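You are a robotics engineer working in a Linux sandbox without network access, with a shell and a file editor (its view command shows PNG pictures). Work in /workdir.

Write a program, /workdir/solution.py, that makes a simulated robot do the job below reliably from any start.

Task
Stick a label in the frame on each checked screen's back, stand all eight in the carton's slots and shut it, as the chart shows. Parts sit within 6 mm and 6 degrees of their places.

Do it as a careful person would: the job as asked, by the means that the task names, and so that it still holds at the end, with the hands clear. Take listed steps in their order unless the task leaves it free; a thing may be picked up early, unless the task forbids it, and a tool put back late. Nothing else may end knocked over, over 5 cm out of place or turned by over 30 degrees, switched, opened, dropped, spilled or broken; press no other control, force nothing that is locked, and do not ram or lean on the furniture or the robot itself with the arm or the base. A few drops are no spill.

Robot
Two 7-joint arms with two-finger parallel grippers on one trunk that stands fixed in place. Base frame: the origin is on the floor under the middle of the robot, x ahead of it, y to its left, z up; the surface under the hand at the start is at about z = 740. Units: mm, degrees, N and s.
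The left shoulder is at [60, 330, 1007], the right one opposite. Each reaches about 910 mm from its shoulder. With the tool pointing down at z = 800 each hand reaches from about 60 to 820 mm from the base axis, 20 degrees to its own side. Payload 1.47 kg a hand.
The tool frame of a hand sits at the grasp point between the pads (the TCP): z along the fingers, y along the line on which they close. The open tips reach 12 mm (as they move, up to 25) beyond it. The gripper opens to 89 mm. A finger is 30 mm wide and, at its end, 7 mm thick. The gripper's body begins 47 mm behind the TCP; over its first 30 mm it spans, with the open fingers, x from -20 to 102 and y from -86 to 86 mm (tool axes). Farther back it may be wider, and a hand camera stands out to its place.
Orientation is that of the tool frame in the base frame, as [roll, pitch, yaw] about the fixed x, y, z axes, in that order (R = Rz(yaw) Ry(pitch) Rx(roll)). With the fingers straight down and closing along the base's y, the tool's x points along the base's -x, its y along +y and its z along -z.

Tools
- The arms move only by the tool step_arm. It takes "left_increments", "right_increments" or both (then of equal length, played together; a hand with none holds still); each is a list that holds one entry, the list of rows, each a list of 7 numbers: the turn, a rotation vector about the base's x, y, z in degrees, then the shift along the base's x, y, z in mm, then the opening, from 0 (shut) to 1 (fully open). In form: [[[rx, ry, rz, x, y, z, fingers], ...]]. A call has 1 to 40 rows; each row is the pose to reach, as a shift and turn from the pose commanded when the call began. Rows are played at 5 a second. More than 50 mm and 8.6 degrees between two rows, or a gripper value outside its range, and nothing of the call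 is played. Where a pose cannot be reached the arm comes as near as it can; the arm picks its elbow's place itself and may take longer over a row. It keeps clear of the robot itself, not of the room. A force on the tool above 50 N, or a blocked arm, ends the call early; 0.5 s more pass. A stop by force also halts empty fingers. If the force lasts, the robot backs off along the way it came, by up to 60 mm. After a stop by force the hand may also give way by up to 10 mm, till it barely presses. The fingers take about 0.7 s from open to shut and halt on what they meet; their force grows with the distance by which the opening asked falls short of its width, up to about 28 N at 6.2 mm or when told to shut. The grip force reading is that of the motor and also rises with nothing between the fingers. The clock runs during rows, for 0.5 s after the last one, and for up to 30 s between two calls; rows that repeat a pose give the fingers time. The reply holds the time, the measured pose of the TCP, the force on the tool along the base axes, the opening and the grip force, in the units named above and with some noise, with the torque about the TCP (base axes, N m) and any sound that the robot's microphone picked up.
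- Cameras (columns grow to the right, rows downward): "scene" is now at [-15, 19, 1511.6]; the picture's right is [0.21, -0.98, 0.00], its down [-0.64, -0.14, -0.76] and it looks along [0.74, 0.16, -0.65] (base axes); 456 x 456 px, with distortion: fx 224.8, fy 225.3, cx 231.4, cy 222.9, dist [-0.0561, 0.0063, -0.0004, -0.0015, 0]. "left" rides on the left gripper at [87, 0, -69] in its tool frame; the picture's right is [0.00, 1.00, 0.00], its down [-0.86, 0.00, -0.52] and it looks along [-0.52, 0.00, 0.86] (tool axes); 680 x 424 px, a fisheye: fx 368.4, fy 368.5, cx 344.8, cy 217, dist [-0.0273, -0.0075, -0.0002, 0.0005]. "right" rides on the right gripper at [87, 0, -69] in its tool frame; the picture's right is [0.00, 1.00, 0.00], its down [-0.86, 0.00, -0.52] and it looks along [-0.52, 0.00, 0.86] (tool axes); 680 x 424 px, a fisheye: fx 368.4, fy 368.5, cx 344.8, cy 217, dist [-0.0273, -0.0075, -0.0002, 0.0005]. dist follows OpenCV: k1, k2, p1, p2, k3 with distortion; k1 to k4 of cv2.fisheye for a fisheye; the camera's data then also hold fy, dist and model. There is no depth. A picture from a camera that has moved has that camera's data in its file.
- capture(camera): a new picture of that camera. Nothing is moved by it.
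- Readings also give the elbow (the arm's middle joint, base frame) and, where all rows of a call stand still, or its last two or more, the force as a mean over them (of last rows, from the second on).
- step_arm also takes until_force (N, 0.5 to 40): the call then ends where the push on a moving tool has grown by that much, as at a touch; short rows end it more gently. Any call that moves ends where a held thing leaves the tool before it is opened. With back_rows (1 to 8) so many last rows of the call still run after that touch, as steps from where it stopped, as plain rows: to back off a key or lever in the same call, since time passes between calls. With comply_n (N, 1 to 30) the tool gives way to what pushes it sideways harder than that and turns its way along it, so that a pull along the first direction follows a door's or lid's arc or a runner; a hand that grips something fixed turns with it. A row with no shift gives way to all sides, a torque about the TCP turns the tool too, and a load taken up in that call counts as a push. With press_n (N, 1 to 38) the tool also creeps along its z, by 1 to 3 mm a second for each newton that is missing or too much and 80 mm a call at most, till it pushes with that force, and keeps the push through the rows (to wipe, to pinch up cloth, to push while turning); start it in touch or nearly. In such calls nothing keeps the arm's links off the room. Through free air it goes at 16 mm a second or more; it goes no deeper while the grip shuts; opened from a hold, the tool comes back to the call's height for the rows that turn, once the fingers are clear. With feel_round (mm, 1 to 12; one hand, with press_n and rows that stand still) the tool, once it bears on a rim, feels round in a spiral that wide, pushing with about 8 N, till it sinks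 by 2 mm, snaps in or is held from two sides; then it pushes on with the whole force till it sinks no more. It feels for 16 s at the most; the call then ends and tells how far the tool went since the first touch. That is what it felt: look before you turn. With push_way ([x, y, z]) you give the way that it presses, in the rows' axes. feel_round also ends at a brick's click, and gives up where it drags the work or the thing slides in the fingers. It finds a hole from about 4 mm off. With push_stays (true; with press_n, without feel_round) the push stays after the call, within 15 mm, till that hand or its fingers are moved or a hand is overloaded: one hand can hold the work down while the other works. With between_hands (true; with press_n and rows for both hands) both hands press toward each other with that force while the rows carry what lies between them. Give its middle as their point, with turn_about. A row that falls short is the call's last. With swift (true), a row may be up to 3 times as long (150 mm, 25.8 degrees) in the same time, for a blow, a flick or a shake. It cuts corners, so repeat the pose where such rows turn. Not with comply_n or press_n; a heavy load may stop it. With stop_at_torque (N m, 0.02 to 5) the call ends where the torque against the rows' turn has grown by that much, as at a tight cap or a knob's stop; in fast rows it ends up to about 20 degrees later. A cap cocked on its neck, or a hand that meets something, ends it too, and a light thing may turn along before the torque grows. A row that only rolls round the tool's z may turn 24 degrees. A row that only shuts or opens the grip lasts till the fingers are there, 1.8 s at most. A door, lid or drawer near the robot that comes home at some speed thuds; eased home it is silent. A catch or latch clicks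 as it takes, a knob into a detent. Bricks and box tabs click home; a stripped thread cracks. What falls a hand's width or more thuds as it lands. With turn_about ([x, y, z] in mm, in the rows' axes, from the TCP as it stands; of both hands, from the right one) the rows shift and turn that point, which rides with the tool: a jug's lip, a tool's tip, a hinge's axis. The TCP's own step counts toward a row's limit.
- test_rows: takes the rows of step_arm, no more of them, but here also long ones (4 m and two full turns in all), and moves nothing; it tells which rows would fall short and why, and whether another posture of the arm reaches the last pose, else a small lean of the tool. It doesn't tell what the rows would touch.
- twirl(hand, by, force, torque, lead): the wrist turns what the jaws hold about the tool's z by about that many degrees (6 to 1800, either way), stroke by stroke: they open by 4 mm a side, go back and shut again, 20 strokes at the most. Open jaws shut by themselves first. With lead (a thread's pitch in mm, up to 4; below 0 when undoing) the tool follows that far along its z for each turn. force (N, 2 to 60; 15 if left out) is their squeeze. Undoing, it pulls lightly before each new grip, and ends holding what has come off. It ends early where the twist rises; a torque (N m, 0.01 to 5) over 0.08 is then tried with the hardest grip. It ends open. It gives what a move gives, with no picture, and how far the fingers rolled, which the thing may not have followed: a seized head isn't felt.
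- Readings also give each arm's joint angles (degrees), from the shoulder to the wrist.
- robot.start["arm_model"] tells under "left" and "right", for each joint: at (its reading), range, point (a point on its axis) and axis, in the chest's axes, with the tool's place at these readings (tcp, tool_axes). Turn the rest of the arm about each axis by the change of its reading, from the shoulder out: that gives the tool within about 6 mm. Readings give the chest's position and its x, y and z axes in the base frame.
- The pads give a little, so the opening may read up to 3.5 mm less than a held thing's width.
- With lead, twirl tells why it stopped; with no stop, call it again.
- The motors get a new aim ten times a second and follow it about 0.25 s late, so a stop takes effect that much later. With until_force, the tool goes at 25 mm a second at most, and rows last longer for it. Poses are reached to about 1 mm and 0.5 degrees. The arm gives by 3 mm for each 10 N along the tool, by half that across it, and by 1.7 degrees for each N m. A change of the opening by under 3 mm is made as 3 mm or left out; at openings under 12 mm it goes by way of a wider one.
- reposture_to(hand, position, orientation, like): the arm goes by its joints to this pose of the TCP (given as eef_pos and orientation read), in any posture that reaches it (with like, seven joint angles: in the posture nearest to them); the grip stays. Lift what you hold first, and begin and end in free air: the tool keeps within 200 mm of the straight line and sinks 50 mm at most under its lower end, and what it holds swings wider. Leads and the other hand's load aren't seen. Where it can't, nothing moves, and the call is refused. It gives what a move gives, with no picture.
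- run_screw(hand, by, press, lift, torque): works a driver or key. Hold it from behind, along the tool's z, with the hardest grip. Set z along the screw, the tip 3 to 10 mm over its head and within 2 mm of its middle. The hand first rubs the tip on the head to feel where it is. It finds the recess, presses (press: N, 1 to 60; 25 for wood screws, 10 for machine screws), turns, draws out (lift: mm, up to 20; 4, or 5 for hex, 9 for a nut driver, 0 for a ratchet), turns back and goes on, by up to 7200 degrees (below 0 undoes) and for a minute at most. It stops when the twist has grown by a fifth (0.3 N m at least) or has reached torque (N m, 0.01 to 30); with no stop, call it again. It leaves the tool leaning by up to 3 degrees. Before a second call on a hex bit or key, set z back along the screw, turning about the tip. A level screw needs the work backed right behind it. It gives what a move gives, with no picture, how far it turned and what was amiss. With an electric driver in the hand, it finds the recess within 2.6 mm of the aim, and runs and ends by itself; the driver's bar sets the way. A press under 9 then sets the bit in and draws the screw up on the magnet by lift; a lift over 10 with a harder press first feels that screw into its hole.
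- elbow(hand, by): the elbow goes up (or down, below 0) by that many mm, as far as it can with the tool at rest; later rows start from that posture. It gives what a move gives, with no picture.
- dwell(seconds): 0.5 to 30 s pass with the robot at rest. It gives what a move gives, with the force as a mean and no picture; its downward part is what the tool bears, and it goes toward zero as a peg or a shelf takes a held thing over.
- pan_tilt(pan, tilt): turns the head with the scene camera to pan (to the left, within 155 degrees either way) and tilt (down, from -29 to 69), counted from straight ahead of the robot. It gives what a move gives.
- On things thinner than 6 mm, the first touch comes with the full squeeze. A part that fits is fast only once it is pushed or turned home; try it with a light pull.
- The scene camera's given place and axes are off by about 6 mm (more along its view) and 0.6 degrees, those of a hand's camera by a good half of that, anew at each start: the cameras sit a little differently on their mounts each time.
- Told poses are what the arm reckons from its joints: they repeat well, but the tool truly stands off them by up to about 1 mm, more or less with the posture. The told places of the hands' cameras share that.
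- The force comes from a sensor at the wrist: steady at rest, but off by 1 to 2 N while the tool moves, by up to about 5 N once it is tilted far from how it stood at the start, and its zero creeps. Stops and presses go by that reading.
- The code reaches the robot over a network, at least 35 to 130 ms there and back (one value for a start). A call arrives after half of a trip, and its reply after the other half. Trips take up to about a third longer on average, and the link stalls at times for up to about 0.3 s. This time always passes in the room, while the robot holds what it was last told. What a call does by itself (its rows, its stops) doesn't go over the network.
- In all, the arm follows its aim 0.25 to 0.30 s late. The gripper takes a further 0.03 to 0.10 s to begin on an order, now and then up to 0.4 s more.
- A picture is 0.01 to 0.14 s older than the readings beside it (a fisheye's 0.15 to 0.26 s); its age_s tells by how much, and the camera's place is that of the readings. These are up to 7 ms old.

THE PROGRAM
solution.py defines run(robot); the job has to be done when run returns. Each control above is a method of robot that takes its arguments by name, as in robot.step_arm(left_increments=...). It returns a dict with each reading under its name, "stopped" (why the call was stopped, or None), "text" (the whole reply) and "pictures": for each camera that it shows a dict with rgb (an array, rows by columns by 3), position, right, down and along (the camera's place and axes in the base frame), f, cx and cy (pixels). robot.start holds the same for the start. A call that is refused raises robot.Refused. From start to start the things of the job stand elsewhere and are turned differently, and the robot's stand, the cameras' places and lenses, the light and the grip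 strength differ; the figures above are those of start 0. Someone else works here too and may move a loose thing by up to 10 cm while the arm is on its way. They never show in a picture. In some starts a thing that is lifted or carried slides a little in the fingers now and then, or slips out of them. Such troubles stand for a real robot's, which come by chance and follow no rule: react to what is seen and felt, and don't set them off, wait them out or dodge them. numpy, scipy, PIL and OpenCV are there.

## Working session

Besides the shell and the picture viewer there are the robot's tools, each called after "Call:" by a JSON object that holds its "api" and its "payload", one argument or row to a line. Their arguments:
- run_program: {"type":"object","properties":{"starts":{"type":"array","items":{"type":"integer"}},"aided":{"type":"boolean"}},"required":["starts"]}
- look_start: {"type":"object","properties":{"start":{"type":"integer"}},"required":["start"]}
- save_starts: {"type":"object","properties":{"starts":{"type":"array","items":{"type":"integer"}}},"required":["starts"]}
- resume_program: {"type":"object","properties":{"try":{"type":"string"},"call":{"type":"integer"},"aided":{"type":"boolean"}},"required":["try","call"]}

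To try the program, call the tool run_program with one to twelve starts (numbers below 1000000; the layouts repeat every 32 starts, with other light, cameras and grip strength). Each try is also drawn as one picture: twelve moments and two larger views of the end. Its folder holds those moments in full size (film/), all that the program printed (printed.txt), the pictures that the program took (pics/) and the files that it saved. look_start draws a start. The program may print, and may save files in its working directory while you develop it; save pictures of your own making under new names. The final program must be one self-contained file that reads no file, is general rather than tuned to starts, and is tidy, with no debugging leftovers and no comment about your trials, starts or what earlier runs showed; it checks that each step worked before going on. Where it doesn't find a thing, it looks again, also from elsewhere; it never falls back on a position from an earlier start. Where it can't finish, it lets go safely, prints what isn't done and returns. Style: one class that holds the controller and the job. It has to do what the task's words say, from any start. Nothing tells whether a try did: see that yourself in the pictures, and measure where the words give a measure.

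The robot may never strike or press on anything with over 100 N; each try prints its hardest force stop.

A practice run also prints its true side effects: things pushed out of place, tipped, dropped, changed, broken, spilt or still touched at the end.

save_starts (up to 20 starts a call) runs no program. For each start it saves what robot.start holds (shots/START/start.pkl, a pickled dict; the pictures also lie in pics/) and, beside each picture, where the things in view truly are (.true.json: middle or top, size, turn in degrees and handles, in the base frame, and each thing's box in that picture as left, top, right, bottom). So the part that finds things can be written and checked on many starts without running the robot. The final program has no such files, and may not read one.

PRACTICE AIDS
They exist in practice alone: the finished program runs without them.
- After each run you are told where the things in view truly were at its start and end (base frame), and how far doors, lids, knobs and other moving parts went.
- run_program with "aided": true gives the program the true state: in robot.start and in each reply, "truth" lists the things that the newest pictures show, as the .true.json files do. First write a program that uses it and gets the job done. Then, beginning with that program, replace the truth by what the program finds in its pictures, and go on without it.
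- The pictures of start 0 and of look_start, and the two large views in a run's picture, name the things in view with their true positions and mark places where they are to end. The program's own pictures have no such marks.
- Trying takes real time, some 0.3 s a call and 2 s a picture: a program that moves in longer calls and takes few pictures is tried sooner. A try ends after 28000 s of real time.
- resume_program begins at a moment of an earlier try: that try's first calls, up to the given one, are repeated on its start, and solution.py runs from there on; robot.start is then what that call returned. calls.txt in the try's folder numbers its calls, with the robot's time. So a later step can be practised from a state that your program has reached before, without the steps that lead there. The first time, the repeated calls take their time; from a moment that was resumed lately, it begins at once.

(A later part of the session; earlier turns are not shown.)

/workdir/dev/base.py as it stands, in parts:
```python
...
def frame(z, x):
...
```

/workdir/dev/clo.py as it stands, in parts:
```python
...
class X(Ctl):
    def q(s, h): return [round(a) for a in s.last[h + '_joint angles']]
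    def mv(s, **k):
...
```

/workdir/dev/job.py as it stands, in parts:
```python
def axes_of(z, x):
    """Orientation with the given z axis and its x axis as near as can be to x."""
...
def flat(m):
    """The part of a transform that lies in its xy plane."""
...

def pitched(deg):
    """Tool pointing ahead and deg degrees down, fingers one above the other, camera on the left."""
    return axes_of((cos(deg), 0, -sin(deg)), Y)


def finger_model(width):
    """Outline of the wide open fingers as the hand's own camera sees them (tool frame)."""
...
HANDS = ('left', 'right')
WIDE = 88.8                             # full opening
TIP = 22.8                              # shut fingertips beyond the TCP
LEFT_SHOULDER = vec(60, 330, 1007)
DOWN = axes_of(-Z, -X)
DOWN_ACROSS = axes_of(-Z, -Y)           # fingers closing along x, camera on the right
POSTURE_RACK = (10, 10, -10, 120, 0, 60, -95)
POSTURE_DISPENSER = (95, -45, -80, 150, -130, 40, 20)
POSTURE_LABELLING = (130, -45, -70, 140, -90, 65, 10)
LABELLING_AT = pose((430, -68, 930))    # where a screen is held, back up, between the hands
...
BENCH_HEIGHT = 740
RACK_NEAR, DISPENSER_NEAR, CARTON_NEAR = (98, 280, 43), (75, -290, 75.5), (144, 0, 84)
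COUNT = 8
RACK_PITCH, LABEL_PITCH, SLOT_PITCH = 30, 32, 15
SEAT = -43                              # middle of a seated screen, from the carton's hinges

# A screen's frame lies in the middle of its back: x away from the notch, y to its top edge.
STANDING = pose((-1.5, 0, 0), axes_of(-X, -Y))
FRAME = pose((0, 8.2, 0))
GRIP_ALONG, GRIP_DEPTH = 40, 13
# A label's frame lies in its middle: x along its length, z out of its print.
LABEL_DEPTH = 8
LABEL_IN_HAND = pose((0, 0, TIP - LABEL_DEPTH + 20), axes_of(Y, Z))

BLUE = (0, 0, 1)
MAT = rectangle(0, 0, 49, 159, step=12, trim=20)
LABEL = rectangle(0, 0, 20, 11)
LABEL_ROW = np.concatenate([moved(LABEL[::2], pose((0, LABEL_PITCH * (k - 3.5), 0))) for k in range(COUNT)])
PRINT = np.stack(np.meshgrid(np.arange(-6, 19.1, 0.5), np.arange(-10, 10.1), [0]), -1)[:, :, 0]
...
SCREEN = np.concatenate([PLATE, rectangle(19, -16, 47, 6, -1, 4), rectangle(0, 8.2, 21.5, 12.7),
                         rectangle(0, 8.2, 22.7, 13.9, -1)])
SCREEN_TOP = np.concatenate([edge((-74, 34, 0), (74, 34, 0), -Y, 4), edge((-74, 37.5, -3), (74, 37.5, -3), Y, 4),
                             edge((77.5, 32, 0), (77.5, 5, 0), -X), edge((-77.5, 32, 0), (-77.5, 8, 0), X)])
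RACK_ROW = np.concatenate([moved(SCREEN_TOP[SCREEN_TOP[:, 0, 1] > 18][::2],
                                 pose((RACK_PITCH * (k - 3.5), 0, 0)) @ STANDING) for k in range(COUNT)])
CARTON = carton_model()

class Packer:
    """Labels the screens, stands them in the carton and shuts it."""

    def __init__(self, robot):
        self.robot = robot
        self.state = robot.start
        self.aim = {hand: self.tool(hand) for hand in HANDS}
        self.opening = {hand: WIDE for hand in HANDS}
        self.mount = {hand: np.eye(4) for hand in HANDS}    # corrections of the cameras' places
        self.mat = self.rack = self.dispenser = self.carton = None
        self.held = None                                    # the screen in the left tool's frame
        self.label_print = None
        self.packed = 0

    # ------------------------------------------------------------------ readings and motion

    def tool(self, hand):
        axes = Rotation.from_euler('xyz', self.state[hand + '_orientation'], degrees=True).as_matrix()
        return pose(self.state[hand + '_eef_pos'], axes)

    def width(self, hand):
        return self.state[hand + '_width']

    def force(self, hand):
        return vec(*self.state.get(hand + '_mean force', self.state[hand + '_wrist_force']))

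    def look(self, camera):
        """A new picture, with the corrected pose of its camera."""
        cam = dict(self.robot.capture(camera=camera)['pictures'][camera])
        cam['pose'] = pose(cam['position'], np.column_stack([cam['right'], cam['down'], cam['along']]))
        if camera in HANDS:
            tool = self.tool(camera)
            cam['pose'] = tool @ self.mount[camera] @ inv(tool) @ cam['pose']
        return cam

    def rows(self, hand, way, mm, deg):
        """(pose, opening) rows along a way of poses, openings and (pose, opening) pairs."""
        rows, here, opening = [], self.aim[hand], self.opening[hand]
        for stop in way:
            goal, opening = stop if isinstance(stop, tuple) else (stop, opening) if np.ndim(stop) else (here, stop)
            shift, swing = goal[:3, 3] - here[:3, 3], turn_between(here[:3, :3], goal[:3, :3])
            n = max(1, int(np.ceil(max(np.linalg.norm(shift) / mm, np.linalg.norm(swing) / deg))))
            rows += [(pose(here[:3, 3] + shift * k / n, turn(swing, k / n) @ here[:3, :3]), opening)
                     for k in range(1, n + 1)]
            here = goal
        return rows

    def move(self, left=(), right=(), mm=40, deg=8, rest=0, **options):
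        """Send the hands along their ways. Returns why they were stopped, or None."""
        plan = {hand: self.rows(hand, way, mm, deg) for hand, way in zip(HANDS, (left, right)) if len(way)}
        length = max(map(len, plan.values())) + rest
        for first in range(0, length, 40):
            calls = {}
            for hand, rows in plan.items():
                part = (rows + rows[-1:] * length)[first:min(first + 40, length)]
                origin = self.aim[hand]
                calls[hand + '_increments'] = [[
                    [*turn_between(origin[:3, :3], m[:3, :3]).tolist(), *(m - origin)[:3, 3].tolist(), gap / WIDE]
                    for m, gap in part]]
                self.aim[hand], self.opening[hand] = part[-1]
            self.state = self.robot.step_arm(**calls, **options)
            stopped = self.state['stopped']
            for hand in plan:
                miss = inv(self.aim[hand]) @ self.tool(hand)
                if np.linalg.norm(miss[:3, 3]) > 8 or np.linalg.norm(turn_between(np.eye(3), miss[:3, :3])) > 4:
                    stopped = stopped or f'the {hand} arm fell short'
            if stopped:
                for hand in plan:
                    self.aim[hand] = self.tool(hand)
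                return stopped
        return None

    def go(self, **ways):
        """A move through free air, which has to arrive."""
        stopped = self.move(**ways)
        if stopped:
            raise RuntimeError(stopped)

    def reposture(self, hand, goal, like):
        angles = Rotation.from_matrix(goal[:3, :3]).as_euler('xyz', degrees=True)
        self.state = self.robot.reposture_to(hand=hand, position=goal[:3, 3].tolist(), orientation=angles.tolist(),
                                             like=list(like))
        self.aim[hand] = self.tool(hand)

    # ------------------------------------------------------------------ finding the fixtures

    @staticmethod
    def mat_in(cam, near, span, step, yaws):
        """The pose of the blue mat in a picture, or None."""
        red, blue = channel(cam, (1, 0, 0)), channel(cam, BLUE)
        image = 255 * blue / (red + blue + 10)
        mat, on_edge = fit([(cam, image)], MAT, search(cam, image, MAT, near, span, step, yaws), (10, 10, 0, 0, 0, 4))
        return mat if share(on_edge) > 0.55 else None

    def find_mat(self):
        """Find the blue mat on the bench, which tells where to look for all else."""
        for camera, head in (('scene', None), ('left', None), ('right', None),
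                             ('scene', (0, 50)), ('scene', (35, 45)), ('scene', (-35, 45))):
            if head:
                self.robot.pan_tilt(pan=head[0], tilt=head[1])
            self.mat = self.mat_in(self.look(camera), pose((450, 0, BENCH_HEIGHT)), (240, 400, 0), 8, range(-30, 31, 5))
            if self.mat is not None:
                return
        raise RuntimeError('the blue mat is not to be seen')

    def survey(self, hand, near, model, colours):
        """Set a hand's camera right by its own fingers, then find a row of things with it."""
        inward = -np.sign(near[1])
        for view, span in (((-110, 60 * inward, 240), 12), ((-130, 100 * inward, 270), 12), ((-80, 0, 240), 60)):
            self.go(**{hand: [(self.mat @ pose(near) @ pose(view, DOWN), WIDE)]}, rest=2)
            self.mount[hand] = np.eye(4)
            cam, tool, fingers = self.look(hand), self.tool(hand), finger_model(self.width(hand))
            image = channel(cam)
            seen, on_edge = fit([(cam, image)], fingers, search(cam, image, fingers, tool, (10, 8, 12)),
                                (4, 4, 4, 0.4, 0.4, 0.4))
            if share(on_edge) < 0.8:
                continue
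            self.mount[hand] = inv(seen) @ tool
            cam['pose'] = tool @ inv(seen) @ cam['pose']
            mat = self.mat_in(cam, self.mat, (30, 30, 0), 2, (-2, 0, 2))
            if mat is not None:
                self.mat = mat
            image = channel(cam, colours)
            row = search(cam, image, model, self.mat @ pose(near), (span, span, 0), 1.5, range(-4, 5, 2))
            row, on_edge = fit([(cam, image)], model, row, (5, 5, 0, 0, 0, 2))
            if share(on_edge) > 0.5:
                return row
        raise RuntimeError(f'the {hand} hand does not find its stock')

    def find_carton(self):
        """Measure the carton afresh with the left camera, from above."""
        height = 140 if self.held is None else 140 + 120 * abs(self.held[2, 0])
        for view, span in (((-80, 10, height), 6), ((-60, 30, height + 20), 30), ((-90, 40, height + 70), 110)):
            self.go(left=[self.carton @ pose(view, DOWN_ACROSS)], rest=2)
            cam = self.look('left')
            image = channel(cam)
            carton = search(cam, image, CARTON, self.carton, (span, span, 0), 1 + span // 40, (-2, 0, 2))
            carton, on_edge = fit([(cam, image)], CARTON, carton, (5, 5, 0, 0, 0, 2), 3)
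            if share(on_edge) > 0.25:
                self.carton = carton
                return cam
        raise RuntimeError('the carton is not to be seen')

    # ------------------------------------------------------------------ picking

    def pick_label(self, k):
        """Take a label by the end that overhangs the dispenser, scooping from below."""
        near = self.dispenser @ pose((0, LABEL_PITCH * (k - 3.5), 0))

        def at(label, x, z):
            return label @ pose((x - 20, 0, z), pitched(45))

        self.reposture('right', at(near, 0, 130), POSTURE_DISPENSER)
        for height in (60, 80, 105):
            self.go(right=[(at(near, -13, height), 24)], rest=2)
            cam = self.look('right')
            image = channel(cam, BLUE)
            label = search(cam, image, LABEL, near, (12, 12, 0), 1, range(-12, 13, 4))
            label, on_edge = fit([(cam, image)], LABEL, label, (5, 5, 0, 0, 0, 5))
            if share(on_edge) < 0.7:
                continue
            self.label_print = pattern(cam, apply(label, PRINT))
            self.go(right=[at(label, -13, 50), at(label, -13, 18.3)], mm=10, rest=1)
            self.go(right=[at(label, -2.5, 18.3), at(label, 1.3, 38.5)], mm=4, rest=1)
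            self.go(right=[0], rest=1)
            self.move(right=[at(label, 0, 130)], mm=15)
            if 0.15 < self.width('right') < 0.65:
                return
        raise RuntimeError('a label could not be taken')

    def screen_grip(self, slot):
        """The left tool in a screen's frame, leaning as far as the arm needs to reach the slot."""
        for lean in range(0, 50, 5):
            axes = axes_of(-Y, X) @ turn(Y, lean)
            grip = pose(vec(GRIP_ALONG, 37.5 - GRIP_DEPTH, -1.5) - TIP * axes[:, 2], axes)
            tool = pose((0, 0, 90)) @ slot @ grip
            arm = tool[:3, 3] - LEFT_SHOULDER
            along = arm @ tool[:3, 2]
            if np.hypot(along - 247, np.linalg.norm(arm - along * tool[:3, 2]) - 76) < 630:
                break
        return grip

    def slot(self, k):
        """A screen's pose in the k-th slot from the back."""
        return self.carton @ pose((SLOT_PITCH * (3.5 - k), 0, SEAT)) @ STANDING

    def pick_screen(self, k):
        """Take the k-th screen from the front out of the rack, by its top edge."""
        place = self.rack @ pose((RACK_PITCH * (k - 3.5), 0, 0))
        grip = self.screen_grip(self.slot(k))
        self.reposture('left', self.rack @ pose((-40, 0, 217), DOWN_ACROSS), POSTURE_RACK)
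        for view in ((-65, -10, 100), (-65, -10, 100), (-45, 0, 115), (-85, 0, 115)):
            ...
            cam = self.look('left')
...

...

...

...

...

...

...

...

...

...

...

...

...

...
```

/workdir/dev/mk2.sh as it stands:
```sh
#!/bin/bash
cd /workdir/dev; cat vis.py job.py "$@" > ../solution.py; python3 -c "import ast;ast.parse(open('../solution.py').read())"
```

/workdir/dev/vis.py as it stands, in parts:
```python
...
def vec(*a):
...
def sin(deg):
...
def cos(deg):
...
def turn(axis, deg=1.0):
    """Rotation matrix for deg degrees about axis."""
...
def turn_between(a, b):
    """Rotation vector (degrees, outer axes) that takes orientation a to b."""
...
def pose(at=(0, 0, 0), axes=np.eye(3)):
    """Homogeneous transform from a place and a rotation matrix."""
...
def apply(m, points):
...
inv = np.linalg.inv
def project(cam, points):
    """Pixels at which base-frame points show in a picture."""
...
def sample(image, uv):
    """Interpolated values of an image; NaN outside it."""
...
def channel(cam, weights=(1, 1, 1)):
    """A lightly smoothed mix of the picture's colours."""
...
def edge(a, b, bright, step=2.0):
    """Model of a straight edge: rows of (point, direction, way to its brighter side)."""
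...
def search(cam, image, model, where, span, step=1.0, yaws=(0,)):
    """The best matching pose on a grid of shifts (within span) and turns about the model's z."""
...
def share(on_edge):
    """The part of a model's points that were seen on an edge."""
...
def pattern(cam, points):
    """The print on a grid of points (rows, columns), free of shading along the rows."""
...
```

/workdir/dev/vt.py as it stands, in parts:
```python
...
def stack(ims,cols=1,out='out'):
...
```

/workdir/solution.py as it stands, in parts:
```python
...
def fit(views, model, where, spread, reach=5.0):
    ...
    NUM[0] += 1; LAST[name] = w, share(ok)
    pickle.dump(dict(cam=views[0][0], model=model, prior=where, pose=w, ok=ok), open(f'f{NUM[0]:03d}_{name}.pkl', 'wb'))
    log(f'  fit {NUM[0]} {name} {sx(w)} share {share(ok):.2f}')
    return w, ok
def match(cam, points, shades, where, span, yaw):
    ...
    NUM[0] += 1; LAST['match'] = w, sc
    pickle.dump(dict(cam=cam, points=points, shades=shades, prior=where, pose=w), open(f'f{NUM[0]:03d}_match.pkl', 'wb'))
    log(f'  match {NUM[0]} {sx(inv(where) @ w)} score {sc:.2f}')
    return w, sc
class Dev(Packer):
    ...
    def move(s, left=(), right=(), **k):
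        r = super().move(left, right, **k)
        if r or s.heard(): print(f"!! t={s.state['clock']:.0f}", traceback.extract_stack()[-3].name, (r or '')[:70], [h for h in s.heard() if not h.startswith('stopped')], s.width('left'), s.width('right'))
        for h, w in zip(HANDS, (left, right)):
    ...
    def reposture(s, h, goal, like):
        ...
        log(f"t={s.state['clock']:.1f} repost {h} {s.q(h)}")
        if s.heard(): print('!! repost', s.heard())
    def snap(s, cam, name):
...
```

View /workdir/pics/out.png

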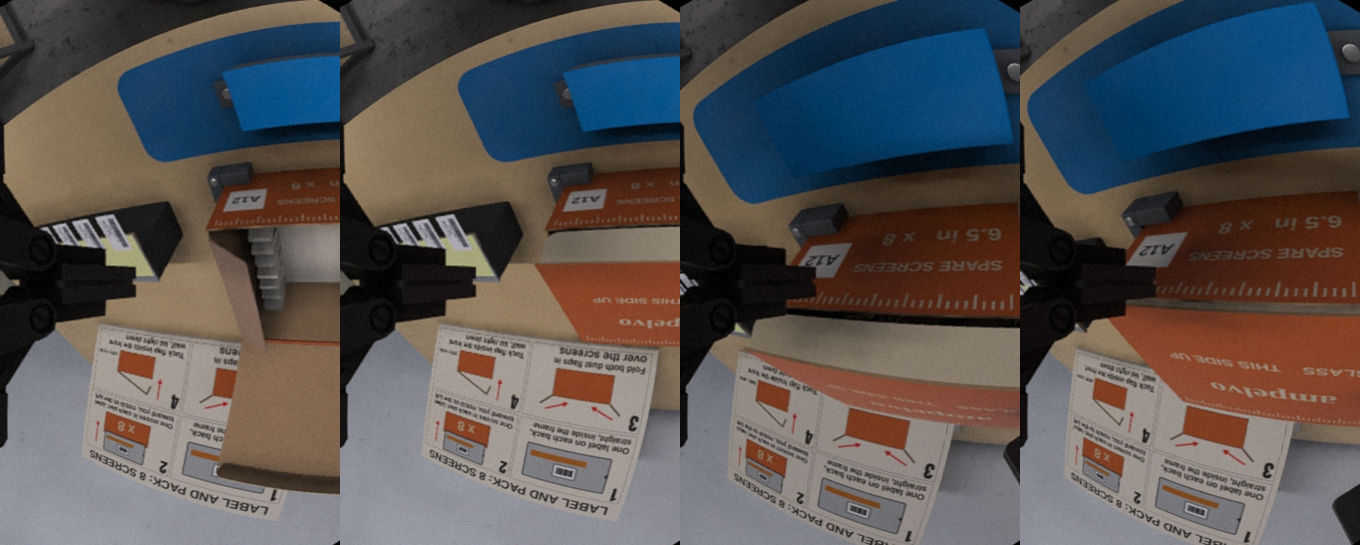

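```bash
cd /workdir/dev; cp job.py job_v1.py; python3 - <<'E'
s=open('job.py').read()
head=s[:s.index('class Packer:')]
body='''class Packer:
    """Labels the screens, stands them in the carton and shuts it."""

    def __init__(self, robot):
        self.robot = robot
        self.state = robot.start
        self.aim = {hand: self.tool(hand) for hand in HANDS}
        self.opening = {hand: WIDE for hand in HANDS}
        self.mount = {hand: np.eye(4) for hand in HANDS}    # corrections of the cameras' places
        self.mat = self.rack = self.dispenser = self.carton = None
        self.held = None                                    # the held screen in the left tool's frame
        self.as_gripped = None                              # the same, at the moment it was taken
        self.screen_home = None                             # where that screen stood in the rack
        self.label_home = None                              # where the held label lay on the dispenser
        self.label_print = None
        self.creeps = [LABEL_CREEP]                         # how far labels came to lie from the aim
        self.crooked = []
        self.labelled = self.packed = 0
        self.folded = self.shut = False

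    # ------------------------------------------------------------------ readings and motion

    def tool(self, hand):
        axes = Rotation.from_euler('xyz', self.state[hand + '_orientation'], degrees=True).as_matrix()
        return pose(self.state[hand + '_eef_pos'], axes)

    def width(self, hand):
        return self.state[hand + '_width']

    def force(self, hand):
        return vec(*self.state.get(hand + '_mean force', self.state[hand + '_wrist_force']))

    def lost(self):
        """What has gone from a hand that should hold it, or None."""
        if self.held is not None and self.width('left') < 1.5:
            self.held = None
            return 'the screen slipped out of the fingers'
        if self.label_home is not None and self.width('right') < 0.15:
            self.label_home = None
            return 'the label slipped out of the fingers'
        return None

    def look(self, camera):
        """A new picture, with the corrected pose of its camera."""
        cam = dict(self.robot.capture(camera=camera)['pictures'][camera])
        cam['pose'] = pose(cam['position'], np.column_stack([cam['right'], cam['down'], cam['along']]))
        if camera in HANDS:
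            tool = self.tool(camera)
            cam['pose'] = tool @ self.mount[camera] @ inv(tool) @ cam['pose']
        return cam

    def rows(self, hand, way, mm, deg):
        """(pose, opening) rows along a way of poses, openings and (pose, opening) pairs."""
        rows, here, opening = [], self.aim[hand], self.opening[hand]
        for stop in way:
            goal, opening = stop if isinstance(stop, tuple) else (stop, opening) if np.ndim(stop) else (here, stop)
            shift, swing = goal[:3, 3] - here[:3, 3], turn_between(here[:3, :3], goal[:3, :3])
            n = max(1, int(np.ceil(max(np.linalg.norm(shift) / mm, np.linalg.norm(swing) / deg))))
            rows += [(pose(here[:3, 3] + shift * k / n, turn(swing, k / n) @ here[:3, :3]), opening)
                     for k in range(1, n + 1)]
            here = goal
        return rows

    def play(self, plan, options):
        """One call of step_arm, with each hand's rows. Returns why it was stopped, or None."""
        calls = {}
        for hand, rows in plan.items():
            origin = self.aim[hand]
            calls[hand + '_increments'] = [[
                [*turn_between(origin[:3, :3], m[:3, :3]).tolist(), *(m - origin)[:3, 3].tolist(), gap / WIDE]
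                for m, gap in rows]]
        self.state = self.robot.step_arm(**calls, **options)
        stopped = self.state['stopped']
        for hand, rows in plan.items():
            self.aim[hand], self.opening[hand] = rows[-1]
            shift, swing = distance(self.aim[hand], self.tool(hand))
            if shift > 8 or swing > 4:
                stopped = stopped or f'the {hand} arm fell short'
        if stopped:
            self.aim.update({hand: self.tool(hand) for hand in plan})
        return stopped

    def move(self, left=(), right=(), mm=40, deg=8, rest=0, exact=False, **options):
        """Send the hands along their ways. Returns why they were stopped, or None.

        With exact, the way starts from the measured pose, which takes out the arm's standing error.
        """
        ways = {hand: way for hand, way in zip(HANDS, (left, right)) if len(way)}
        if exact:
            self.aim.update({hand: self.tool(hand) for hand in ways})
        plan = {hand: self.rows(hand, way, mm, deg) for hand, way in ways.items()}
        length = max(map(len, plan.values())) + rest
        plan = {hand: rows + rows[-1:] * (length - len(rows)) for hand, rows in plan.items()}
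        for _ in range(8):
            stopped = self.play({hand: rows[:40] for hand, rows in plan.items()}, options)
            lost = self.lost()
            if lost or (stopped and 'left the tool' not in stopped):
                return lost or stopped
            if stopped:
                # The fingers still hold their load: go on from where the hands stand.
                done = int(np.argmin(sum(vec(*(sum(distance(m, self.aim[hand])) for m, _ in rows[:40]))
                                         for hand, rows in plan.items())))
                plan = {hand: self.rows(hand, rows[done:done + 1], mm, deg) + rows[done + 1:]
                        for hand, rows in plan.items()}
                length = max(map(len, plan.values()))
                plan = {hand: rows + rows[-1:] * (length - len(rows)) for hand, rows in plan.items()}
            elif length <= 40:
                return None
            else:
                plan, length = {hand: rows[40:] for hand, rows in plan.items()}, length - 40
        return stopped

    def go(self, **ways):
        """A move through free air, which has to arrive."""
        stopped = self.move(**ways)
        if stopped:
            raise RuntimeError(stopped)

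    def reposture(self, hand, goal, like):
        angles = Rotation.from_matrix(goal[:3, :3]).as_euler('xyz', degrees=True)
        self.state = self.robot.reposture_to(hand=hand, position=goal[:3, 3].tolist(), orientation=angles.tolist(),
                                             like=list(like))
        self.aim[hand] = self.tool(hand)
        if distance(goal, self.aim[hand])[0] > 8:
            raise RuntimeError(self.lost() or self.state['stopped'] or f'the {hand} arm fell short')

    def push(self, hand, way, force, most, step=1.5):
        """From rest in free air, push on along way, by most mm at most. True once it bears that force."""
        free, start, depth = self.force(hand) @ way, self.aim[hand], 0
        missing = force
        while depth < most:
            depth += np.clip(missing / 3, 0.5, step)
            self.go(**{hand: [pose(depth * way) @ start]}, mm=2, rest=3)
            missing = force - (free - self.force(hand) @ way)
            if missing < 0.15 * force:
                return True
        return False

    # ------------------------------------------------------------------ finding the fixtures

    @staticmethod
    def mat_in(cam, near, span, step, yaws):
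        """The pose of the blue mat in a picture, or None."""
        red, blue = channel(cam, RED), channel(cam, BLUE)
        image = 255 * blue / (red + blue + 10)
        mat, on_edge = fit([(cam, image)], MAT, search(cam, image, MAT, near, span, step, yaws), (10, 10, 0, 0, 0, 4))
        return mat if share(on_edge) > 0.55 else None

    def find_mat(self):
        """Find the blue mat on the bench, which tells where to look for all else."""
        for camera, head in (('scene', None), ('left', None), ('right', None),
                             ('scene', (0, 50)), ('scene', (35, 45)), ('scene', (-35, 45))):
            if head:
                self.robot.pan_tilt(pan=head[0], tilt=head[1])
            self.mat = self.mat_in(self.look(camera), pose((450, 0, BENCH_HEIGHT)), (240, 400, 0), 8, range(-30, 31, 5))
            if self.mat is not None:
                return
        raise RuntimeError('the blue mat is not to be seen')

    def survey(self, hand, near, model, colours):
        """Set a hand's camera right by its own fingers, then find a row of things with it."""
        inward = -np.sign(near[1])
        for view, span in (((-110, 60 * inward, 240), 12), ((-130, 100 * inward, 270), 12), ((-80, 0, 240), 60)):
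            self.go(**{hand: [(self.mat @ pose(near) @ pose(view, DOWN), WIDE)]}, rest=2)
            self.mount[hand] = np.eye(4)
            cam, tool, fingers = self.look(hand), self.tool(hand), finger_model(self.width(hand))
            image = channel(cam)
            seen, on_edge = fit([(cam, image)], fingers, search(cam, image, fingers, tool, (10, 8, 12)),
                                (4, 4, 4, 0.4, 0.4, 0.4))
            if share(on_edge) < 0.8:
                continue
            self.mount[hand] = inv(seen) @ tool
            cam['pose'] = tool @ inv(seen) @ cam['pose']
            mat = self.mat_in(cam, self.mat, (30, 30, 0), 2, (-2, 0, 2))
            if mat is not None:
                self.mat = mat
            image = channel(cam, colours)
            row = search(cam, image, model, self.mat @ pose(near), (span, span, 0), 1.5, range(-4, 5, 2))
            row, on_edge = fit([(cam, image)], model, row, (5, 5, 0, 0, 0, 2))
            if share(on_edge) > 0.5:
                return row
        raise RuntimeError(f'the {hand} hand does not find its stock')

    def find_carton(self):
        """Measure the carton afresh with the left camera, from above."""
        height = 140 if self.held is None else 140 + 120 * abs(self.held[2, 0])
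        for view, span in (((-80, 10, height), 6), ((-60, 30, height + 20), 30), ((-90, 40, height + 70), 110)):
            self.go(left=[self.carton @ pose(view, DOWN_ACROSS)], rest=2)
            cam = self.look('left')
            image = channel(cam)
            carton = search(cam, image, CARTON, self.carton, (span, span, 0), 1 + span // 40, (-2, 0, 2))
            carton, on_edge = fit([(cam, image)], CARTON, carton, (5, 5, 0, 0, 0, 2), 3)
            if share(on_edge) > 0.25:
                self.carton = carton
                return cam
        raise RuntimeError('the carton is not to be seen')

    # ------------------------------------------------------------------ taking and putting back

    @staticmethod
    def scoop(label, x, z):
        """The right tool, x ahead of and z above the free end of a label on the dispenser."""
        return label @ pose((x - 20, 0, z), pitched(45))

    def pick_label(self, k):
        """Take a label by the end that overhangs the dispenser, scooping from below."""
        near = self.dispenser @ pose((0, LABEL_PITCH * (k - 3.5), 0))
        self.reposture('right', self.scoop(near, 0, 130), POSTURE_DISPENSER)
        for height in (60, 60, 80, 105):
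            self.go(right=[(self.scoop(near, -13, height), 24)], rest=2, exact=True)
            cam = self.look('right')
            image = channel(cam, BLUE)
            label = search(cam, image, LABEL, near, (12, 12, 0), 1, range(-12, 13, 4))
            label, on_edge = fit([(cam, image)], LABEL, label, (5, 5, 0, 0, 0, 5))
            if share(on_edge) < 0.7:
                continue
            self.label_print = pattern(cam, apply(label, PRINT))
            self.go(right=[self.scoop(label, -13, 50), self.scoop(label, -13, 18.3)], mm=10, rest=1)
            self.go(right=[self.scoop(label, -2.5, 18.3), self.scoop(label, 1.3, 38.5)], mm=4, rest=1, exact=True)
            self.go(right=[0], rest=1)
            self.label_home = label
            stopped = self.lost() or self.move(right=[self.scoop(label, 0, 130)], mm=15)
            if not stopped:
                return
            if self.label_home is not None:
                raise RuntimeError(stopped)
        raise RuntimeError('a label could not be taken')

    def return_label(self):
        label = self.label_home
        self.reposture('right', self.scoop(label, 0, 130), POSTURE_DISPENSER)
        self.go(right=[self.scoop(label, 1.3, 38.5)], mm=10, rest=1)
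        self.label_home = None
        self.go(right=[24, self.scoop(label, -2.5, 18.3), self.scoop(label, -13, 18.3)], mm=4)
        self.go(right=[self.scoop(label, -13, 130)], mm=15)

    def slot(self, k):
        """A screen's pose in the k-th slot from the back."""
        return self.carton @ pose((SLOT_PITCH * (3.5 - k), 0, SEAT)) @ STANDING

    @staticmethod
    def screen_grip(slot):
        """The left tool in a screen's frame, leaning as far as the arm needs to reach the slot."""
        for lean in range(0, 50, 5):
            axes = axes_of(-Y, X) @ turn(Y, lean)
            grip = pose(vec(GRIP_ALONG, 37.5 - GRIP_DEPTH, -1.5) - TIP * axes[:, 2], axes)
            tool = pose((0, 0, HOVER)) @ slot @ grip
            arm = tool[:3, 3] - LEFT_SHOULDER
            along = arm @ tool[:3, 2]
            if np.hypot(along - 247, np.linalg.norm(arm - along * tool[:3, 2]) - 76) < 630:
                break
        return grip

    def pick_screen(self, k):
        """Take the k-th screen from the front out of the rack, by its top edge."""
        place = self.rack @ pose((RACK_PITCH * (k - 3.5), 0, 0))
        grip = self.screen_grip(self.slot(k))
        self.reposture('left', self.rack @ pose((-40, 0, 217), DOWN_ACROSS), POSTURE_RACK)
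        for view in ((-65, -10, 100), (-65, -10, 100), (-45, 0, 115), (-85, 0, 115), (-65, -10, 100)):
            self.go(left=[(place @ pose(view, DOWN_ACROSS), 16)], rest=2, exact=True)
            cam = self.look('left')
            image = channel(cam)
            screen = search(cam, image, SCREEN_TOP, place @ STANDING, (10, 0, 10))
            screen, on_edge = fit([(cam, image)], SCREEN_TOP, screen, (5, 0, 5, 1, 2, 0.3), 3)
            if share(on_edge) < 0.5:
                continue
            hold = screen @ grip
            self.go(left=[pose((0, 0, 45)) @ hold, pose((0, 0, 25)) @ hold], mm=25, rest=1)
            if self.move(left=[hold], mm=5, exact=True, until_force=5):
                self.go(left=[pose((0, 0, 60)) @ hold], mm=15)
                continue
            self.go(left=[0], rest=1)
            self.held = self.as_gripped = flat(inv(hold) @ self.tool('left'), grip)
            self.screen_home = self.tool('left') @ self.held
            stopped = self.lost() or self.move(left=[pose((0, 0, 100)) @ hold], mm=15)
            if not stopped:
                return
            if self.held is not None:
                raise RuntimeError(stopped)
            self.go(left=[pose((0, 0, 100)) @ hold], mm=15)
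        raise RuntimeError('a screen could not be taken')

    def lower_screen(self, seat, short):
        """Lower the held screen to short mm above a seat and let go. False if it meets something on the way."""
        tool = seat @ inv(self.held)
        self.go(left=[pose((0, 0, HOVER)) @ tool], rest=1)
        self.go(left=[pose((0, 0, HOVER - 2)) @ tool], exact=True)
        self.move(left=[pose((0, 0, short)) @ tool], mm=5, until_force=3.5)
        if self.held is not None and self.tool('left')[2, 3] - tool[2, 3] > short + 12:
            self.go(left=[pose((0, 0, HOVER + 10)) @ tool], mm=15)
            return False
        self.held = None
        self.go(left=[9], rest=2)
        self.go(left=[pose((0, 0, 45)) @ self.aim['left']], mm=15)
        return True

    def return_screen(self):
        """Stand the held screen in the rack again."""
        self.go(left=[pose((0, 0, HOVER + 30)) @ self.screen_home @ inv(self.held)])
        for aside in (0, 1, -1, 2, -2):
            if self.lower_screen(self.screen_home @ pose((0, 0, aside)), 1):
                self.go(left=[pose((0, 0, 60)) @ self.aim['left']])
                return
        raise RuntimeError('the screen does not go back into the rack')

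    # ------------------------------------------------------------------ labelling

    def present(self, via):
        """Bring the screen, back up, under the right hand."""
        self.reposture('right', LABELLING_AT @ pose((-10, 8, 105), pitched(45)), POSTURE_LABELLING)
        self.go(left=[m @ inv(self.held) for m in (*via, pose((0, 50, 0)) @ LABELLING_AT, LABELLING_AT)])

    def face_off(self, shift=(0, 0, 0)):
        """Put the right hand where each hand's camera sees what the other holds."""
        self.go(right=[self.aim['left'] @ pose(vec(-15, 85, 38) + shift, axes_of(-Y, -Z))], rest=2)

    def park_right(self):
        self.go(right=[pose((LABELLING_AT[0, 3], min(-200, self.carton[1, 3] - 280), 1020), pitched(90))])

    def inspect_screen(self):
        """Measure the held screen with the right camera. Returns the picture and the screen's pose."""
        for shift, span, yaw in (((0, 0, 0), 14, 16), ((10, 15, 5), 24, 30), ((-10, 30, 15), 24, 44)):
            self.face_off(shift)
            cam = self.look('right')
            image = channel(cam, BLUE)
            screen = self.tool('left') @ self.held
            seen = search(cam, image, SCREEN, screen, (span, span, 0), 1, range(-yaw, yaw + 1, 2))
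            seen, on_edge = fit([(cam, image)], SCREEN, seen, (5, 5, 1.5, 1, 1, 3), 3)
            if share(on_edge) > 0.5:
                self.held = self.held @ flat(inv(screen) @ seen)
                return cam, seen
        raise RuntimeError('the held screen is not to be seen')

    def slide(self):
        """How far the screen has slid and turned at the fingertips since it was taken."""
        tips = pose((0, 0, TIP))
        return distance(inv(self.held) @ tips, inv(self.as_gripped) @ tips)

    def secure_screen(self, k):
        """Measure the presented screen; one that has slid goes back to the rack and is taken anew."""
        for _ in range(4):
            _, screen = self.inspect_screen()
            shift, swing = self.slide()
            if shift < 4.5 and swing < 8:
                return screen
            self.park_right()
            self.go(left=[m @ inv(self.held) for m in (pose((0, 50, 0)) @ LABELLING_AT, HALF_WAY)])
            self.return_screen()
            self.pick_screen(k)
            self.present([HALF_WAY])
        raise RuntimeError('the screen keeps sliding in the fingers')

    def inspect_label(self):
        """Measure the held label with the left camera. Returns its offset from the usual grip."""
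        for shift, span, yaw in ((None, 7, 18), ((0, 10, 5), 10, 36), ((10, 0, -5), 10, 36)):
            if shift:
                self.face_off(shift)
            usual = self.tool('right') @ LABEL_IN_HAND
            seen, score = match(self.look('left'), PRINT, self.label_print, usual, span, yaw)
            if score > 0.6:
                return inv(usual) @ seen
        raise RuntimeError('the held label is not to be seen')

    def lay_label(self, place, offset):
        """Set the label's far end down, let go, swing the near end down after it and press it on."""
        depth = LABEL_DEPTH - offset[0, 3]
        askew = LABEL_IN_HAND @ pose((offset[0, 3], 0, 0)) @ inv(offset) @ inv(LABEL_IN_HAND)

        def at(pitch, gap, slope, x=0, z=0):
            axes = pitched(pitch)
            end = vec(20 - 40 * cos(slope) + x, 0, 40 * sin(slope) + z)
            return place @ pose(end + (depth - 23.2) * axes[:, 2] + gap / 2 * axes[:, 1], axes) @ askew, gap

        self.go(right=[at(45, 0, 45, z=12)], mm=20, rest=1)
        self.go(right=[at(45, 0, 45, z=0.3)], mm=4, rest=1, exact=True)
        self.label_home = None
        self.go(right=[14], rest=1)
        self.go(right=[at(45, 14, 30), at(45, 14, 24), at(45, 14, 17), at(60, 14, 16), at(70, 14, 14.5),
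                       at(80, 14, 14, -0.5), at(90, 14, 14, -1)], mm=3, deg=5, rest=2)
        for x in (-13, 1):
            self.go(right=[place @ pose((x, 0, 24.5), pitched(90))], mm=5, rest=3)
            if not self.push('right', -Z, 5.5, 9):
                raise RuntimeError('the label could not be pressed on')
            self.go(right=[place @ pose((x, 0, 28), pitched(90))], mm=5)

    def stick_label(self, k):
        """Stick the held label into the frame on the presented screen, and see where it lies."""
        screen = self.secure_screen(k)
        offset = self.inspect_label()
        creep = np.mean(self.creeps, 0)
        self.lay_label(screen @ FRAME @ pose(-creep), offset)
        for _ in range(2):
            cam, screen = self.inspect_screen()
            label, score = match(cam, PRINT, self.label_print, screen @ FRAME, 10, 15)
            if score > 0.6:
                break
        else:
            raise RuntimeError('the label is not on the screen')
        shift, swing = distance(screen @ FRAME, label)
        if shift > 6 or swing > 6:
            self.crooked.append(k + 1)
        elif shift < 3:
            self.creeps.append(creep + (inv(screen @ FRAME) @ label)[:3, 3])

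    # ------------------------------------------------------------------ packing

    def stow_screen(self, k):
        """Stand the presented screen in the k-th slot from the back."""
        carry = pose(((LABELLING_AT[0, 3] + self.carton[0, 3]) / 2 - 30, self.carton[1, 3] / 2 + 50, 1010), DOWN_ACROSS)
        for attempt, aside in enumerate((0, 0, 2.5, -2.5, 0)):
            if attempt:
                self.go(left=[carry])
                self.present([])
            if attempt or self.slide()[0] > 4.5:
                self.secure_screen(k)
            shift, swing = distance(self.held, self.as_gripped)
            if shift < 3 and swing < 1.5:
                self.held = pose((self.as_gripped - self.held)[:3, 3] / 2) @ self.held
            self.park_right()
            self.go(left=[carry])
            self.find_carton()
            seat = self.slot(k) @ pose((aside, 0, 0))
            tips = apply(inv(self.carton) @ seat @ inv(self.held), [(15, 0, TIP), (-15, 0, TIP)])
            if self.lower_screen(seat, max(3, (-2 if k == 0 else -12) - tips[:, 2].min())):
                break
        else:
            raise RuntimeError('the screen does not go into its slot')
        for _ in range(2):
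            cam = self.find_carton()
            image = channel(cam)
            screen = search(cam, image, SCREEN_TOP, self.slot(k), (4, 0, 4))
            _, on_edge = fit([(cam, image)], SCREEN_TOP, screen, (3, 0.3, 3, 1, 1, 0.3), 3)
            if share(on_edge) > 0.4:
                return
        raise RuntimeError('the screen is not seated in its slot')

    # ------------------------------------------------------------------ shutting the carton

    def fingertip(self, at, axes):
        """The tool pose that puts the shut fingertips at a point of the carton's frame."""
        return self.carton @ pose(vec(*at) - TIP * axes[:, 2], axes)

    def flap_is_in(self, hand, side):
        """Whether plain card, seen from above, hides the grey ends of the screens."""
        cam = self.look(hand)
        warmth = tint(cam, RED, BLUE)
        ends, middle = (np.nanmedian(sample(warmth, project(cam, apply(self.carton, grid(range(-30, 31, 3), ys, [12])))))
                        for ys in (side * np.arange(70, 81), side * np.arange(20, 41, 2)))
        return ends - middle > 0.08

    def fold_flaps(self):
        """Sweep both dust flaps in and flat, so that they stay leaning over the screens."""
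        def way(side, points):
            axes = axes_of((0.35, -0.4 * side, -0.85), -X)
            return [(self.fingertip((-40, side * (FLAP_HINGE + y), z), axes), 0) for y, z in points]

        def both(points, **options):
            self.go(left=way(1, points), right=way(-1, points), **options)

        sweep = [(30, 14), (15, 22)] + [(6.3 - 33 * cos(a), 4 + 33 * sin(a)) for a in (90, 75, 60, 45, 30, 15, 5)]
        views = {hand: [self.carton @ pose((-50, 115 * side, 130), DOWN)] for hand, side in zip(HANDS, (1, -1))}
        self.go(left=[(self.mat @ pose((40, 170, 260), DOWN), 0)], right=[(self.mat @ pose((40, -170, 260), DOWN), 0)])
        for low in (12, 4, 4):
            both([(55, 120)])
            both([(55, low)], mm=25)
            both(sweep, mm=8, rest=2, exact=True)
            both([(0, 70), (40, 110)], mm=25)
            self.go(**views, rest=2)
            if self.flap_is_in('left', 1) and self.flap_is_in('right', -1):
                return
        raise RuntimeError('a dust flap does not stay folded in')

    def lid_hook(self, angle, y=62):
        """The left tool behind the lid, reaching in from the side, when the lid stands at that angle."""
        high = np.clip((angle - 30) / 130, 0, 1)
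        azimuth, pitch, radius = 20 * high - 90, 50 - 35 * high, 90 - 15 * high
        axes = axes_of((cos(azimuth) * cos(pitch), sin(azimuth) * cos(pitch), -sin(pitch)), Z)
        return self.fingertip(LID_HINGE + vec(-radius * cos(angle), y, radius * sin(angle)), axes)

    def lid_hold(self, angle):
        """The left tool on top of the nearly shut lid, holding it at that angle."""
        height = 9.6 + 100 * sin(angle) / cos(angle) + 6.3 * sin(angle)
        return self.fingertip(LID_HINGE + vec(-100, 62, height), axes_of((0, -cos(50), -sin(50)), Z))

    def tuck_pusher(self, x, z):
        """The right tool with the upper corner of its fingertips x behind the carton's front wall."""
        return self.fingertip(vec(FRONT_WALL + x, -45, z) - 6.3 * pitched(45)[:, 1], pitched(45))

    def lid_is_shut(self):
        """Whether, seen from the front, the printed lid meets the printed wall with no tuck or gap between."""
        self.go(right=[self.tuck_pusher(-45, 45)], rest=2)
        cam = self.look('right')
        front = grid([FRONT_WALL - 1.5], range(0, 61, 2), np.arange(-24, 14, 0.5))
        redness = np.nanmedian(sample(tint(cam, RED, GREEN), project(cam, apply(self.carton, front))), (0, 1))
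        return np.sum(redness < 0.55 * redness.max()) * 0.5 < 6

    def shut_lid(self):
        """Bring the lid down with the left hand, while the right pushes its tuck behind the front wall."""
        self.go(right=[self.carton @ pose((-200, -120, 150), pitched(90)), self.tuck_pusher(-110, 90)])
        behind = self.lid_hook(160, 130)
        self.go(left=[self.carton @ pose((0, 220, 140), turn(Z, 90) @ DOWN), pose((0, 0, 70)) @ behind, behind])
        self.go(left=[self.lid_hook(160)], mm=20)
        self.go(left=[self.lid_hook(angle) for angle in range(155, 25, -5)] + [self.lid_hold(20)], mm=15)
        for angle in (11, 12.5, 10, 11):
            self.go(left=[self.lid_hold(angle + 2)], right=[self.tuck_pusher(-35, 40), self.tuck_pusher(-25, 9)],
                    mm=20, rest=1)
            self.go(left=[self.lid_hold(angle)], right=[self.tuck_pusher(-4, 9)], mm=5, rest=3, exact=True)
            self.push('right', self.carton[:3, 0], 3.2, 14, 1)
            self.go(left=[self.lid_hold(5)], mm=1, rest=1)
            self.go(right=[self.tuck_pusher(-20, 12)], mm=5)
            self.go(left=[self.lid_hold(3)], mm=2, rest=3)
            self.push('left', -Z, 9, 14)
            self.go(left=[self.lid_hold(25)], mm=10, rest=3)
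            if self.lid_is_shut():
                return
        raise RuntimeError('the lid does not stay shut')

    # ------------------------------------------------------------------ the whole job

    def do_job(self):
        self.find_mat()
        self.rack = self.survey('left', RACK_NEAR, RACK_ROW, ALL)
        self.carton = self.mat @ pose(CARTON_NEAR)
        self.dispenser = self.survey('right', DISPENSER_NEAR, LABEL_ROW, BLUE)
        self.go(left=[16], right=[24])
        for k in range(COUNT):
            self.pick_label(k)
            self.pick_screen(k)
            self.present([HALF_WAY])
            self.stick_label(k)
            self.labelled += 1
            self.stow_screen(k)
            self.packed += 1
        self.fold_flaps()
        self.folded = True
        self.shut_lid()
        self.shut = True

    def lift_hands(self):
        """Take both hands up and away from each other, clear of the work."""
        for hand, side in (('right', -1), ('left', 1)):
            here = self.tool(hand)
            self.move(**{hand: [pose((-30, 40 * side, np.clip(1000 - here[2, 3], 0, 120))) @ here]}, mm=25, exact=True)

    def let_go(self):
        """Put back what the hands still hold."""
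        for load, put_back in ((self.label_home, self.return_label), (self.held, self.return_screen)):
            if load is not None:
                try:
                    put_back()
                except (RuntimeError, self.robot.Refused) as trouble:
                    print(f'Could not put back what a hand holds: {trouble}.')

    def report(self):
        undone = [f'{COUNT - self.labelled} screens have no label'] * (self.labelled < COUNT)
        undone += [f'the label on screen {k} is off its frame' for k in self.crooked]
        undone += [f'{COUNT - self.packed} screens are not in their slots'] * (self.packed < COUNT)
        undone += ['the dust flaps are not folded in'] * (not self.folded)
        undone += ['the lid is not shut'] * (not self.shut)
        print(f"Not done: {'; '.join(undone)}." if undone else 'All eight screens are labelled and packed, '
                                                               'and the carton is shut.')

    def work(self):
        try:
            self.do_job()
        except (RuntimeError, self.robot.Refused) as trouble:
            print(f'Stopped: {trouble}.')
        self.lift_hands()
        self.let_go()
        self.report()


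def run(robot):
    Packer(robot).work()
'''
head=head.replace('''def pitched(deg):''','''def distance(a, b):
    """How far two poses are apart, in mm and in degrees."""
    return np.linalg.norm((a - b)[:3, 3]), np.linalg.norm(turn_between(a[:3, :3], b[:3, :3]))


def grid(xs, ys, zs):
    return np.stack(np.meshgrid(xs, ys, zs, indexing='ij'), -1).astype(float)


def tint(cam, one, other):
    """How much one colour outweighs another in a picture, from -1 to 1."""
    a, b = channel(cam, one), channel(cam, other)
    return (a - b) / (a + b + 10)


def pitched(deg):''')
head=head.replace("BLUE = (0, 0, 1)\n","RED, GREEN, BLUE, ALL = (1, 0, 0), (0, 1, 0), (0, 0, 1), (1, 1, 1)\n")
head=head.replace("# A screen's frame lies","HOVER = 90                              # height above its seat from which a screen is lowered\nFRONT_WALL, FLAP_HINGE, LID_HINGE = -67.5, 87, vec(68, 0, 1)\n\n# A screen's frame lies").replace("from the carton's hinges\n\nHOVER","from the carton's hinges\nHOVER")
head=head.replace("GRIP_ALONG, GRIP_DEPTH = 40, 13\n","GRIP_ALONG, GRIP_DEPTH = 40, 13\nHALF_WAY = LABELLING_AT @ pose((20, 220, 25), turn(Z, 45) @ STANDING[:3, :3])\n")
head=head.replace("LABEL_DEPTH = 8\n","LABEL_DEPTH = 8\nLABEL_CREEP = vec(1.5, 0, 0)            # a label moves on as it is laid flat\n")
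body=body.replace("self.held = self.as_gripped = flat(inv(hold) @ self.tool('left'), grip)","self.held = self.as_gripped = inv(grip) @ flat(grip @ inv(self.tool('left')) @ screen)")
open('job.py','w').write(head+body)
E
cat > dbg.py <<'E'


import pickle, traceback, time, os
np.set_printoptions(suppress=True, linewidth=200)
def six(m): return np.round(np.r_[m[:3, 3], Rotation.from_matrix(m[:3, :3]).as_rotvec(degrees=True)], 1)
def sx(m, idx=(0, 1, 2, 3, 4, 5)): return '[' + ' '.join(f'{a:g}' for a in six(m)[list(idx)] + 0.0) + ']'
LOG = open('log.txt', 'a', buffering=1)
def log(*a): print(*a, file=LOG)
_fit, _match = fit, match
NUM = [0]; LAST = {}; LOW = {}
def low(name, v): LOW[name] = min(LOW.get(name, 9), round(float(v), 2))
def fit(views, model, where, spread, reach=5.0):
    w, ok = _fit(views, model, where, spread, reach)
    name = next((k for k, v in globals().items() if v is model), 'other')
    NUM[0] += 1; LAST[name] = w, share(ok); low(name, share(ok))
    pickle.dump(dict(cam=views[0][0], model=model, prior=where, pose=w, ok=ok), open(f'f{NUM[0]:03d}_{name}.pkl', 'wb'))
    log(f'  fit {NUM[0]} {name} {sx(w)} share {share(ok):.2f}')
    return w, ok
def match(cam, points, shades, where, span, yaw):
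    w, sc = _match(cam, points, shades, where, span, yaw)
    NUM[0] += 1; LAST['match'] = w, sc, inv(where) @ w; low('match', sc)
    pickle.dump(dict(cam=cam, points=points, shades=shades, prior=where, pose=w), open(f'f{NUM[0]:03d}_match.pkl', 'wb'))
    log(f'  match {NUM[0]} {sx(inv(where) @ w)} score {sc:.2f}')
    return w, sc
class Dev(Packer):
    errs = []
    def things(s):
        T = s.state.get('truth') or []
        return T['things'] if isinstance(T, dict) else T
    def near(s, name, at):
        L = [t for t in s.things() if name in t['name']]
        if not L: return None
        t = min(L, key=lambda t: np.linalg.norm(vec(*t['centre']) - at[:3, 3]))
        return np.round(apply(inv(at), t['centre']), 1).tolist(), t.get('yaw'), t.get('tilt')
    def q(s, h): return [round(a) for a in s.state[h + '_joint angles']]
    def heard(s):
        return [l[:90] for l in s.state['text'].split('\n') if not l.startswith(('left', 'right', 'clock', 'chest', 'head'))]
    def who(s): return '/'.join(f.name for f in traceback.extract_stack() if f.name not in ('run', 'work', 'do_job', 'go', 'move', 'play', 'who', '<module>', 'reposture') and 'solution' in f.filename)
    def play(s, plan, options):
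        r = super().play(plan, options)
        if r or s.heard():
            m = f"!! t={s.state['clock']:.0f} k={s.packed} {s.who()} {(r or '')[:75]} {[h for h in s.heard() if not h.startswith('stopped')]} w {s.width('left')} {s.width('right')} at {[s.state[h + '_eef_pos'] for h in plan]}"
            print(m); log(m)
        for h in plan:
            log(f"t={s.state['clock']:.1f} {s.who()} {h} {s.state[h + '_eef_pos']} err {sx(inv(plan[h][-1][0]) @ s.tool(h))} F {s.force(h)} w {s.width(h)} q {s.q(h)}")
        return r
    def reposture(s, h, goal, like):
        try: super().reposture(h, goal, like)
        finally:
            log(f"t={s.state['clock']:.1f} {s.who()} repost {h} err {sx(inv(goal) @ s.tool(h))} {s.q(h)}")
            if s.heard(): print('!! repost', s.who(), s.heard())
    def look(s, cam):
        s.last_cam = super().look(cam); return s.last_cam
    def keep(s, name):
        NUM[0] += 1
        c = dict(s.last_cam); c['tools'] = {h: s.tool(h) for h in HANDS}; c['carton'] = s.carton
        pickle.dump(c, open(f's{NUM[0]:03d}_{name}.pkl', 'wb'))
    def snap(s, cam, name):
        s.look(cam); s.keep(name)
    def save(s, name):
        pickle.dump({k: v for k, v in s.__dict__.items() if k not in ('robot', 'state', 'last_cam')}, open(f'state_{name}.pkl', 'wb'))
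        log(f"STATE {name} t={s.state['clock']:.1f}")
    def inspect_label(s):
        s.off = super().inspect_label(); s.offsc = LAST['match'][1]; return s.off
    def inspect_screen(s):
        r = super().inspect_screen()
        sh, sw = s.slide(); log(f'  slide {sh:.1f} {sw:.1f} {sx(inv(s.as_gripped) @ s.held, (0, 1, 5))}')
        if sh > 3.5 or sw > 2: print(f"!! t={s.state['clock']:.0f} k={s.packed} {s.who()} slide {sx(inv(s.as_gripped) @ s.held, (0, 1, 5))}")
        return r
    def pick_label(s, k):
        s.save(f'cycle{k}'); super().pick_label(k)
    def stick_label(s, k):
        super().stick_label(k)
        log(f"LABEL {k} lean {np.degrees(np.arcsin(abs(s.as_gripped[2, 0]))):.0f} held {sx(inv(s.as_gripped) @ s.held, (0, 1, 5))} inhand {sx(s.off, (0, 1, 5))} {s.offsc:.2f} -> label {sx(LAST['match'][2], (0, 1, 5))} {LAST['match'][1]:.2f}")
        s.errs.append(sx(LAST['match'][2], (0, 1, 5)))
    def fold_flaps(s):
        s.save('flaps'); super().fold_flaps()
    def shut_lid(s):
        s.save('lid'); super().shut_lid()
    def flap_is_in(s, h, side):
        r = super().flap_is_in(h, side); s.keep(f'flap_{h}'); log('FLAP', h, r)
        if not r: print('!! flap', h)
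        return r
    def lid_is_shut(s):
        r = super().lid_is_shut(); s.keep('lid'); log('LID', r)
        if not r: print('!! lid not shut')
        return r
    def report(s):
        print('labels', ' '.join(s.errs)); print('low', LOW, f"t={s.state['clock']:.0f}"); super().report()
def run(robot):
    Dev(robot).work()
E
cat > x3.py <<'E'
class Exp(Dev):
    def do_job(self):
        self.find_mat()
        self.rack = self.survey('left', RACK_NEAR, RACK_ROW, ALL)
        self.carton = self.mat @ pose(CARTON_NEAR)
        self.dispenser = self.survey('right', DISPENSER_NEAR, LABEL_ROW, BLUE)
        self.go(left=[16], right=[24])
        self.pick_label(0)
        self.pick_screen(0)
        self.present([HALF_WAY])
        self.inspect_screen()
        self.park_right()
        self.go(left=[m @ inv(self.held) for m in (pose((0, 50, 0)) @ LABELLING_AT, HALF_WAY)])
        self.return_screen()
        self.pick_screen(0)
        self.present([HALF_WAY])
        self.stick_label(0)
        self.stow_screen(0)
        views = {hand: [self.carton @ pose((-50, 115 * side, 130), DOWN)] for hand, side in zip(HANDS, (1, -1))}
        self.go(**views, rest=2)
        print('unfolded', self.flap_is_in('left', 1), self.flap_is_in('right', -1))
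        self.fold_flaps()
        self.shut_lid()
def run(robot):
    Exp(robot).work()
E
./mk2.sh dbg.py x3.py
```

```text
(no output)
```

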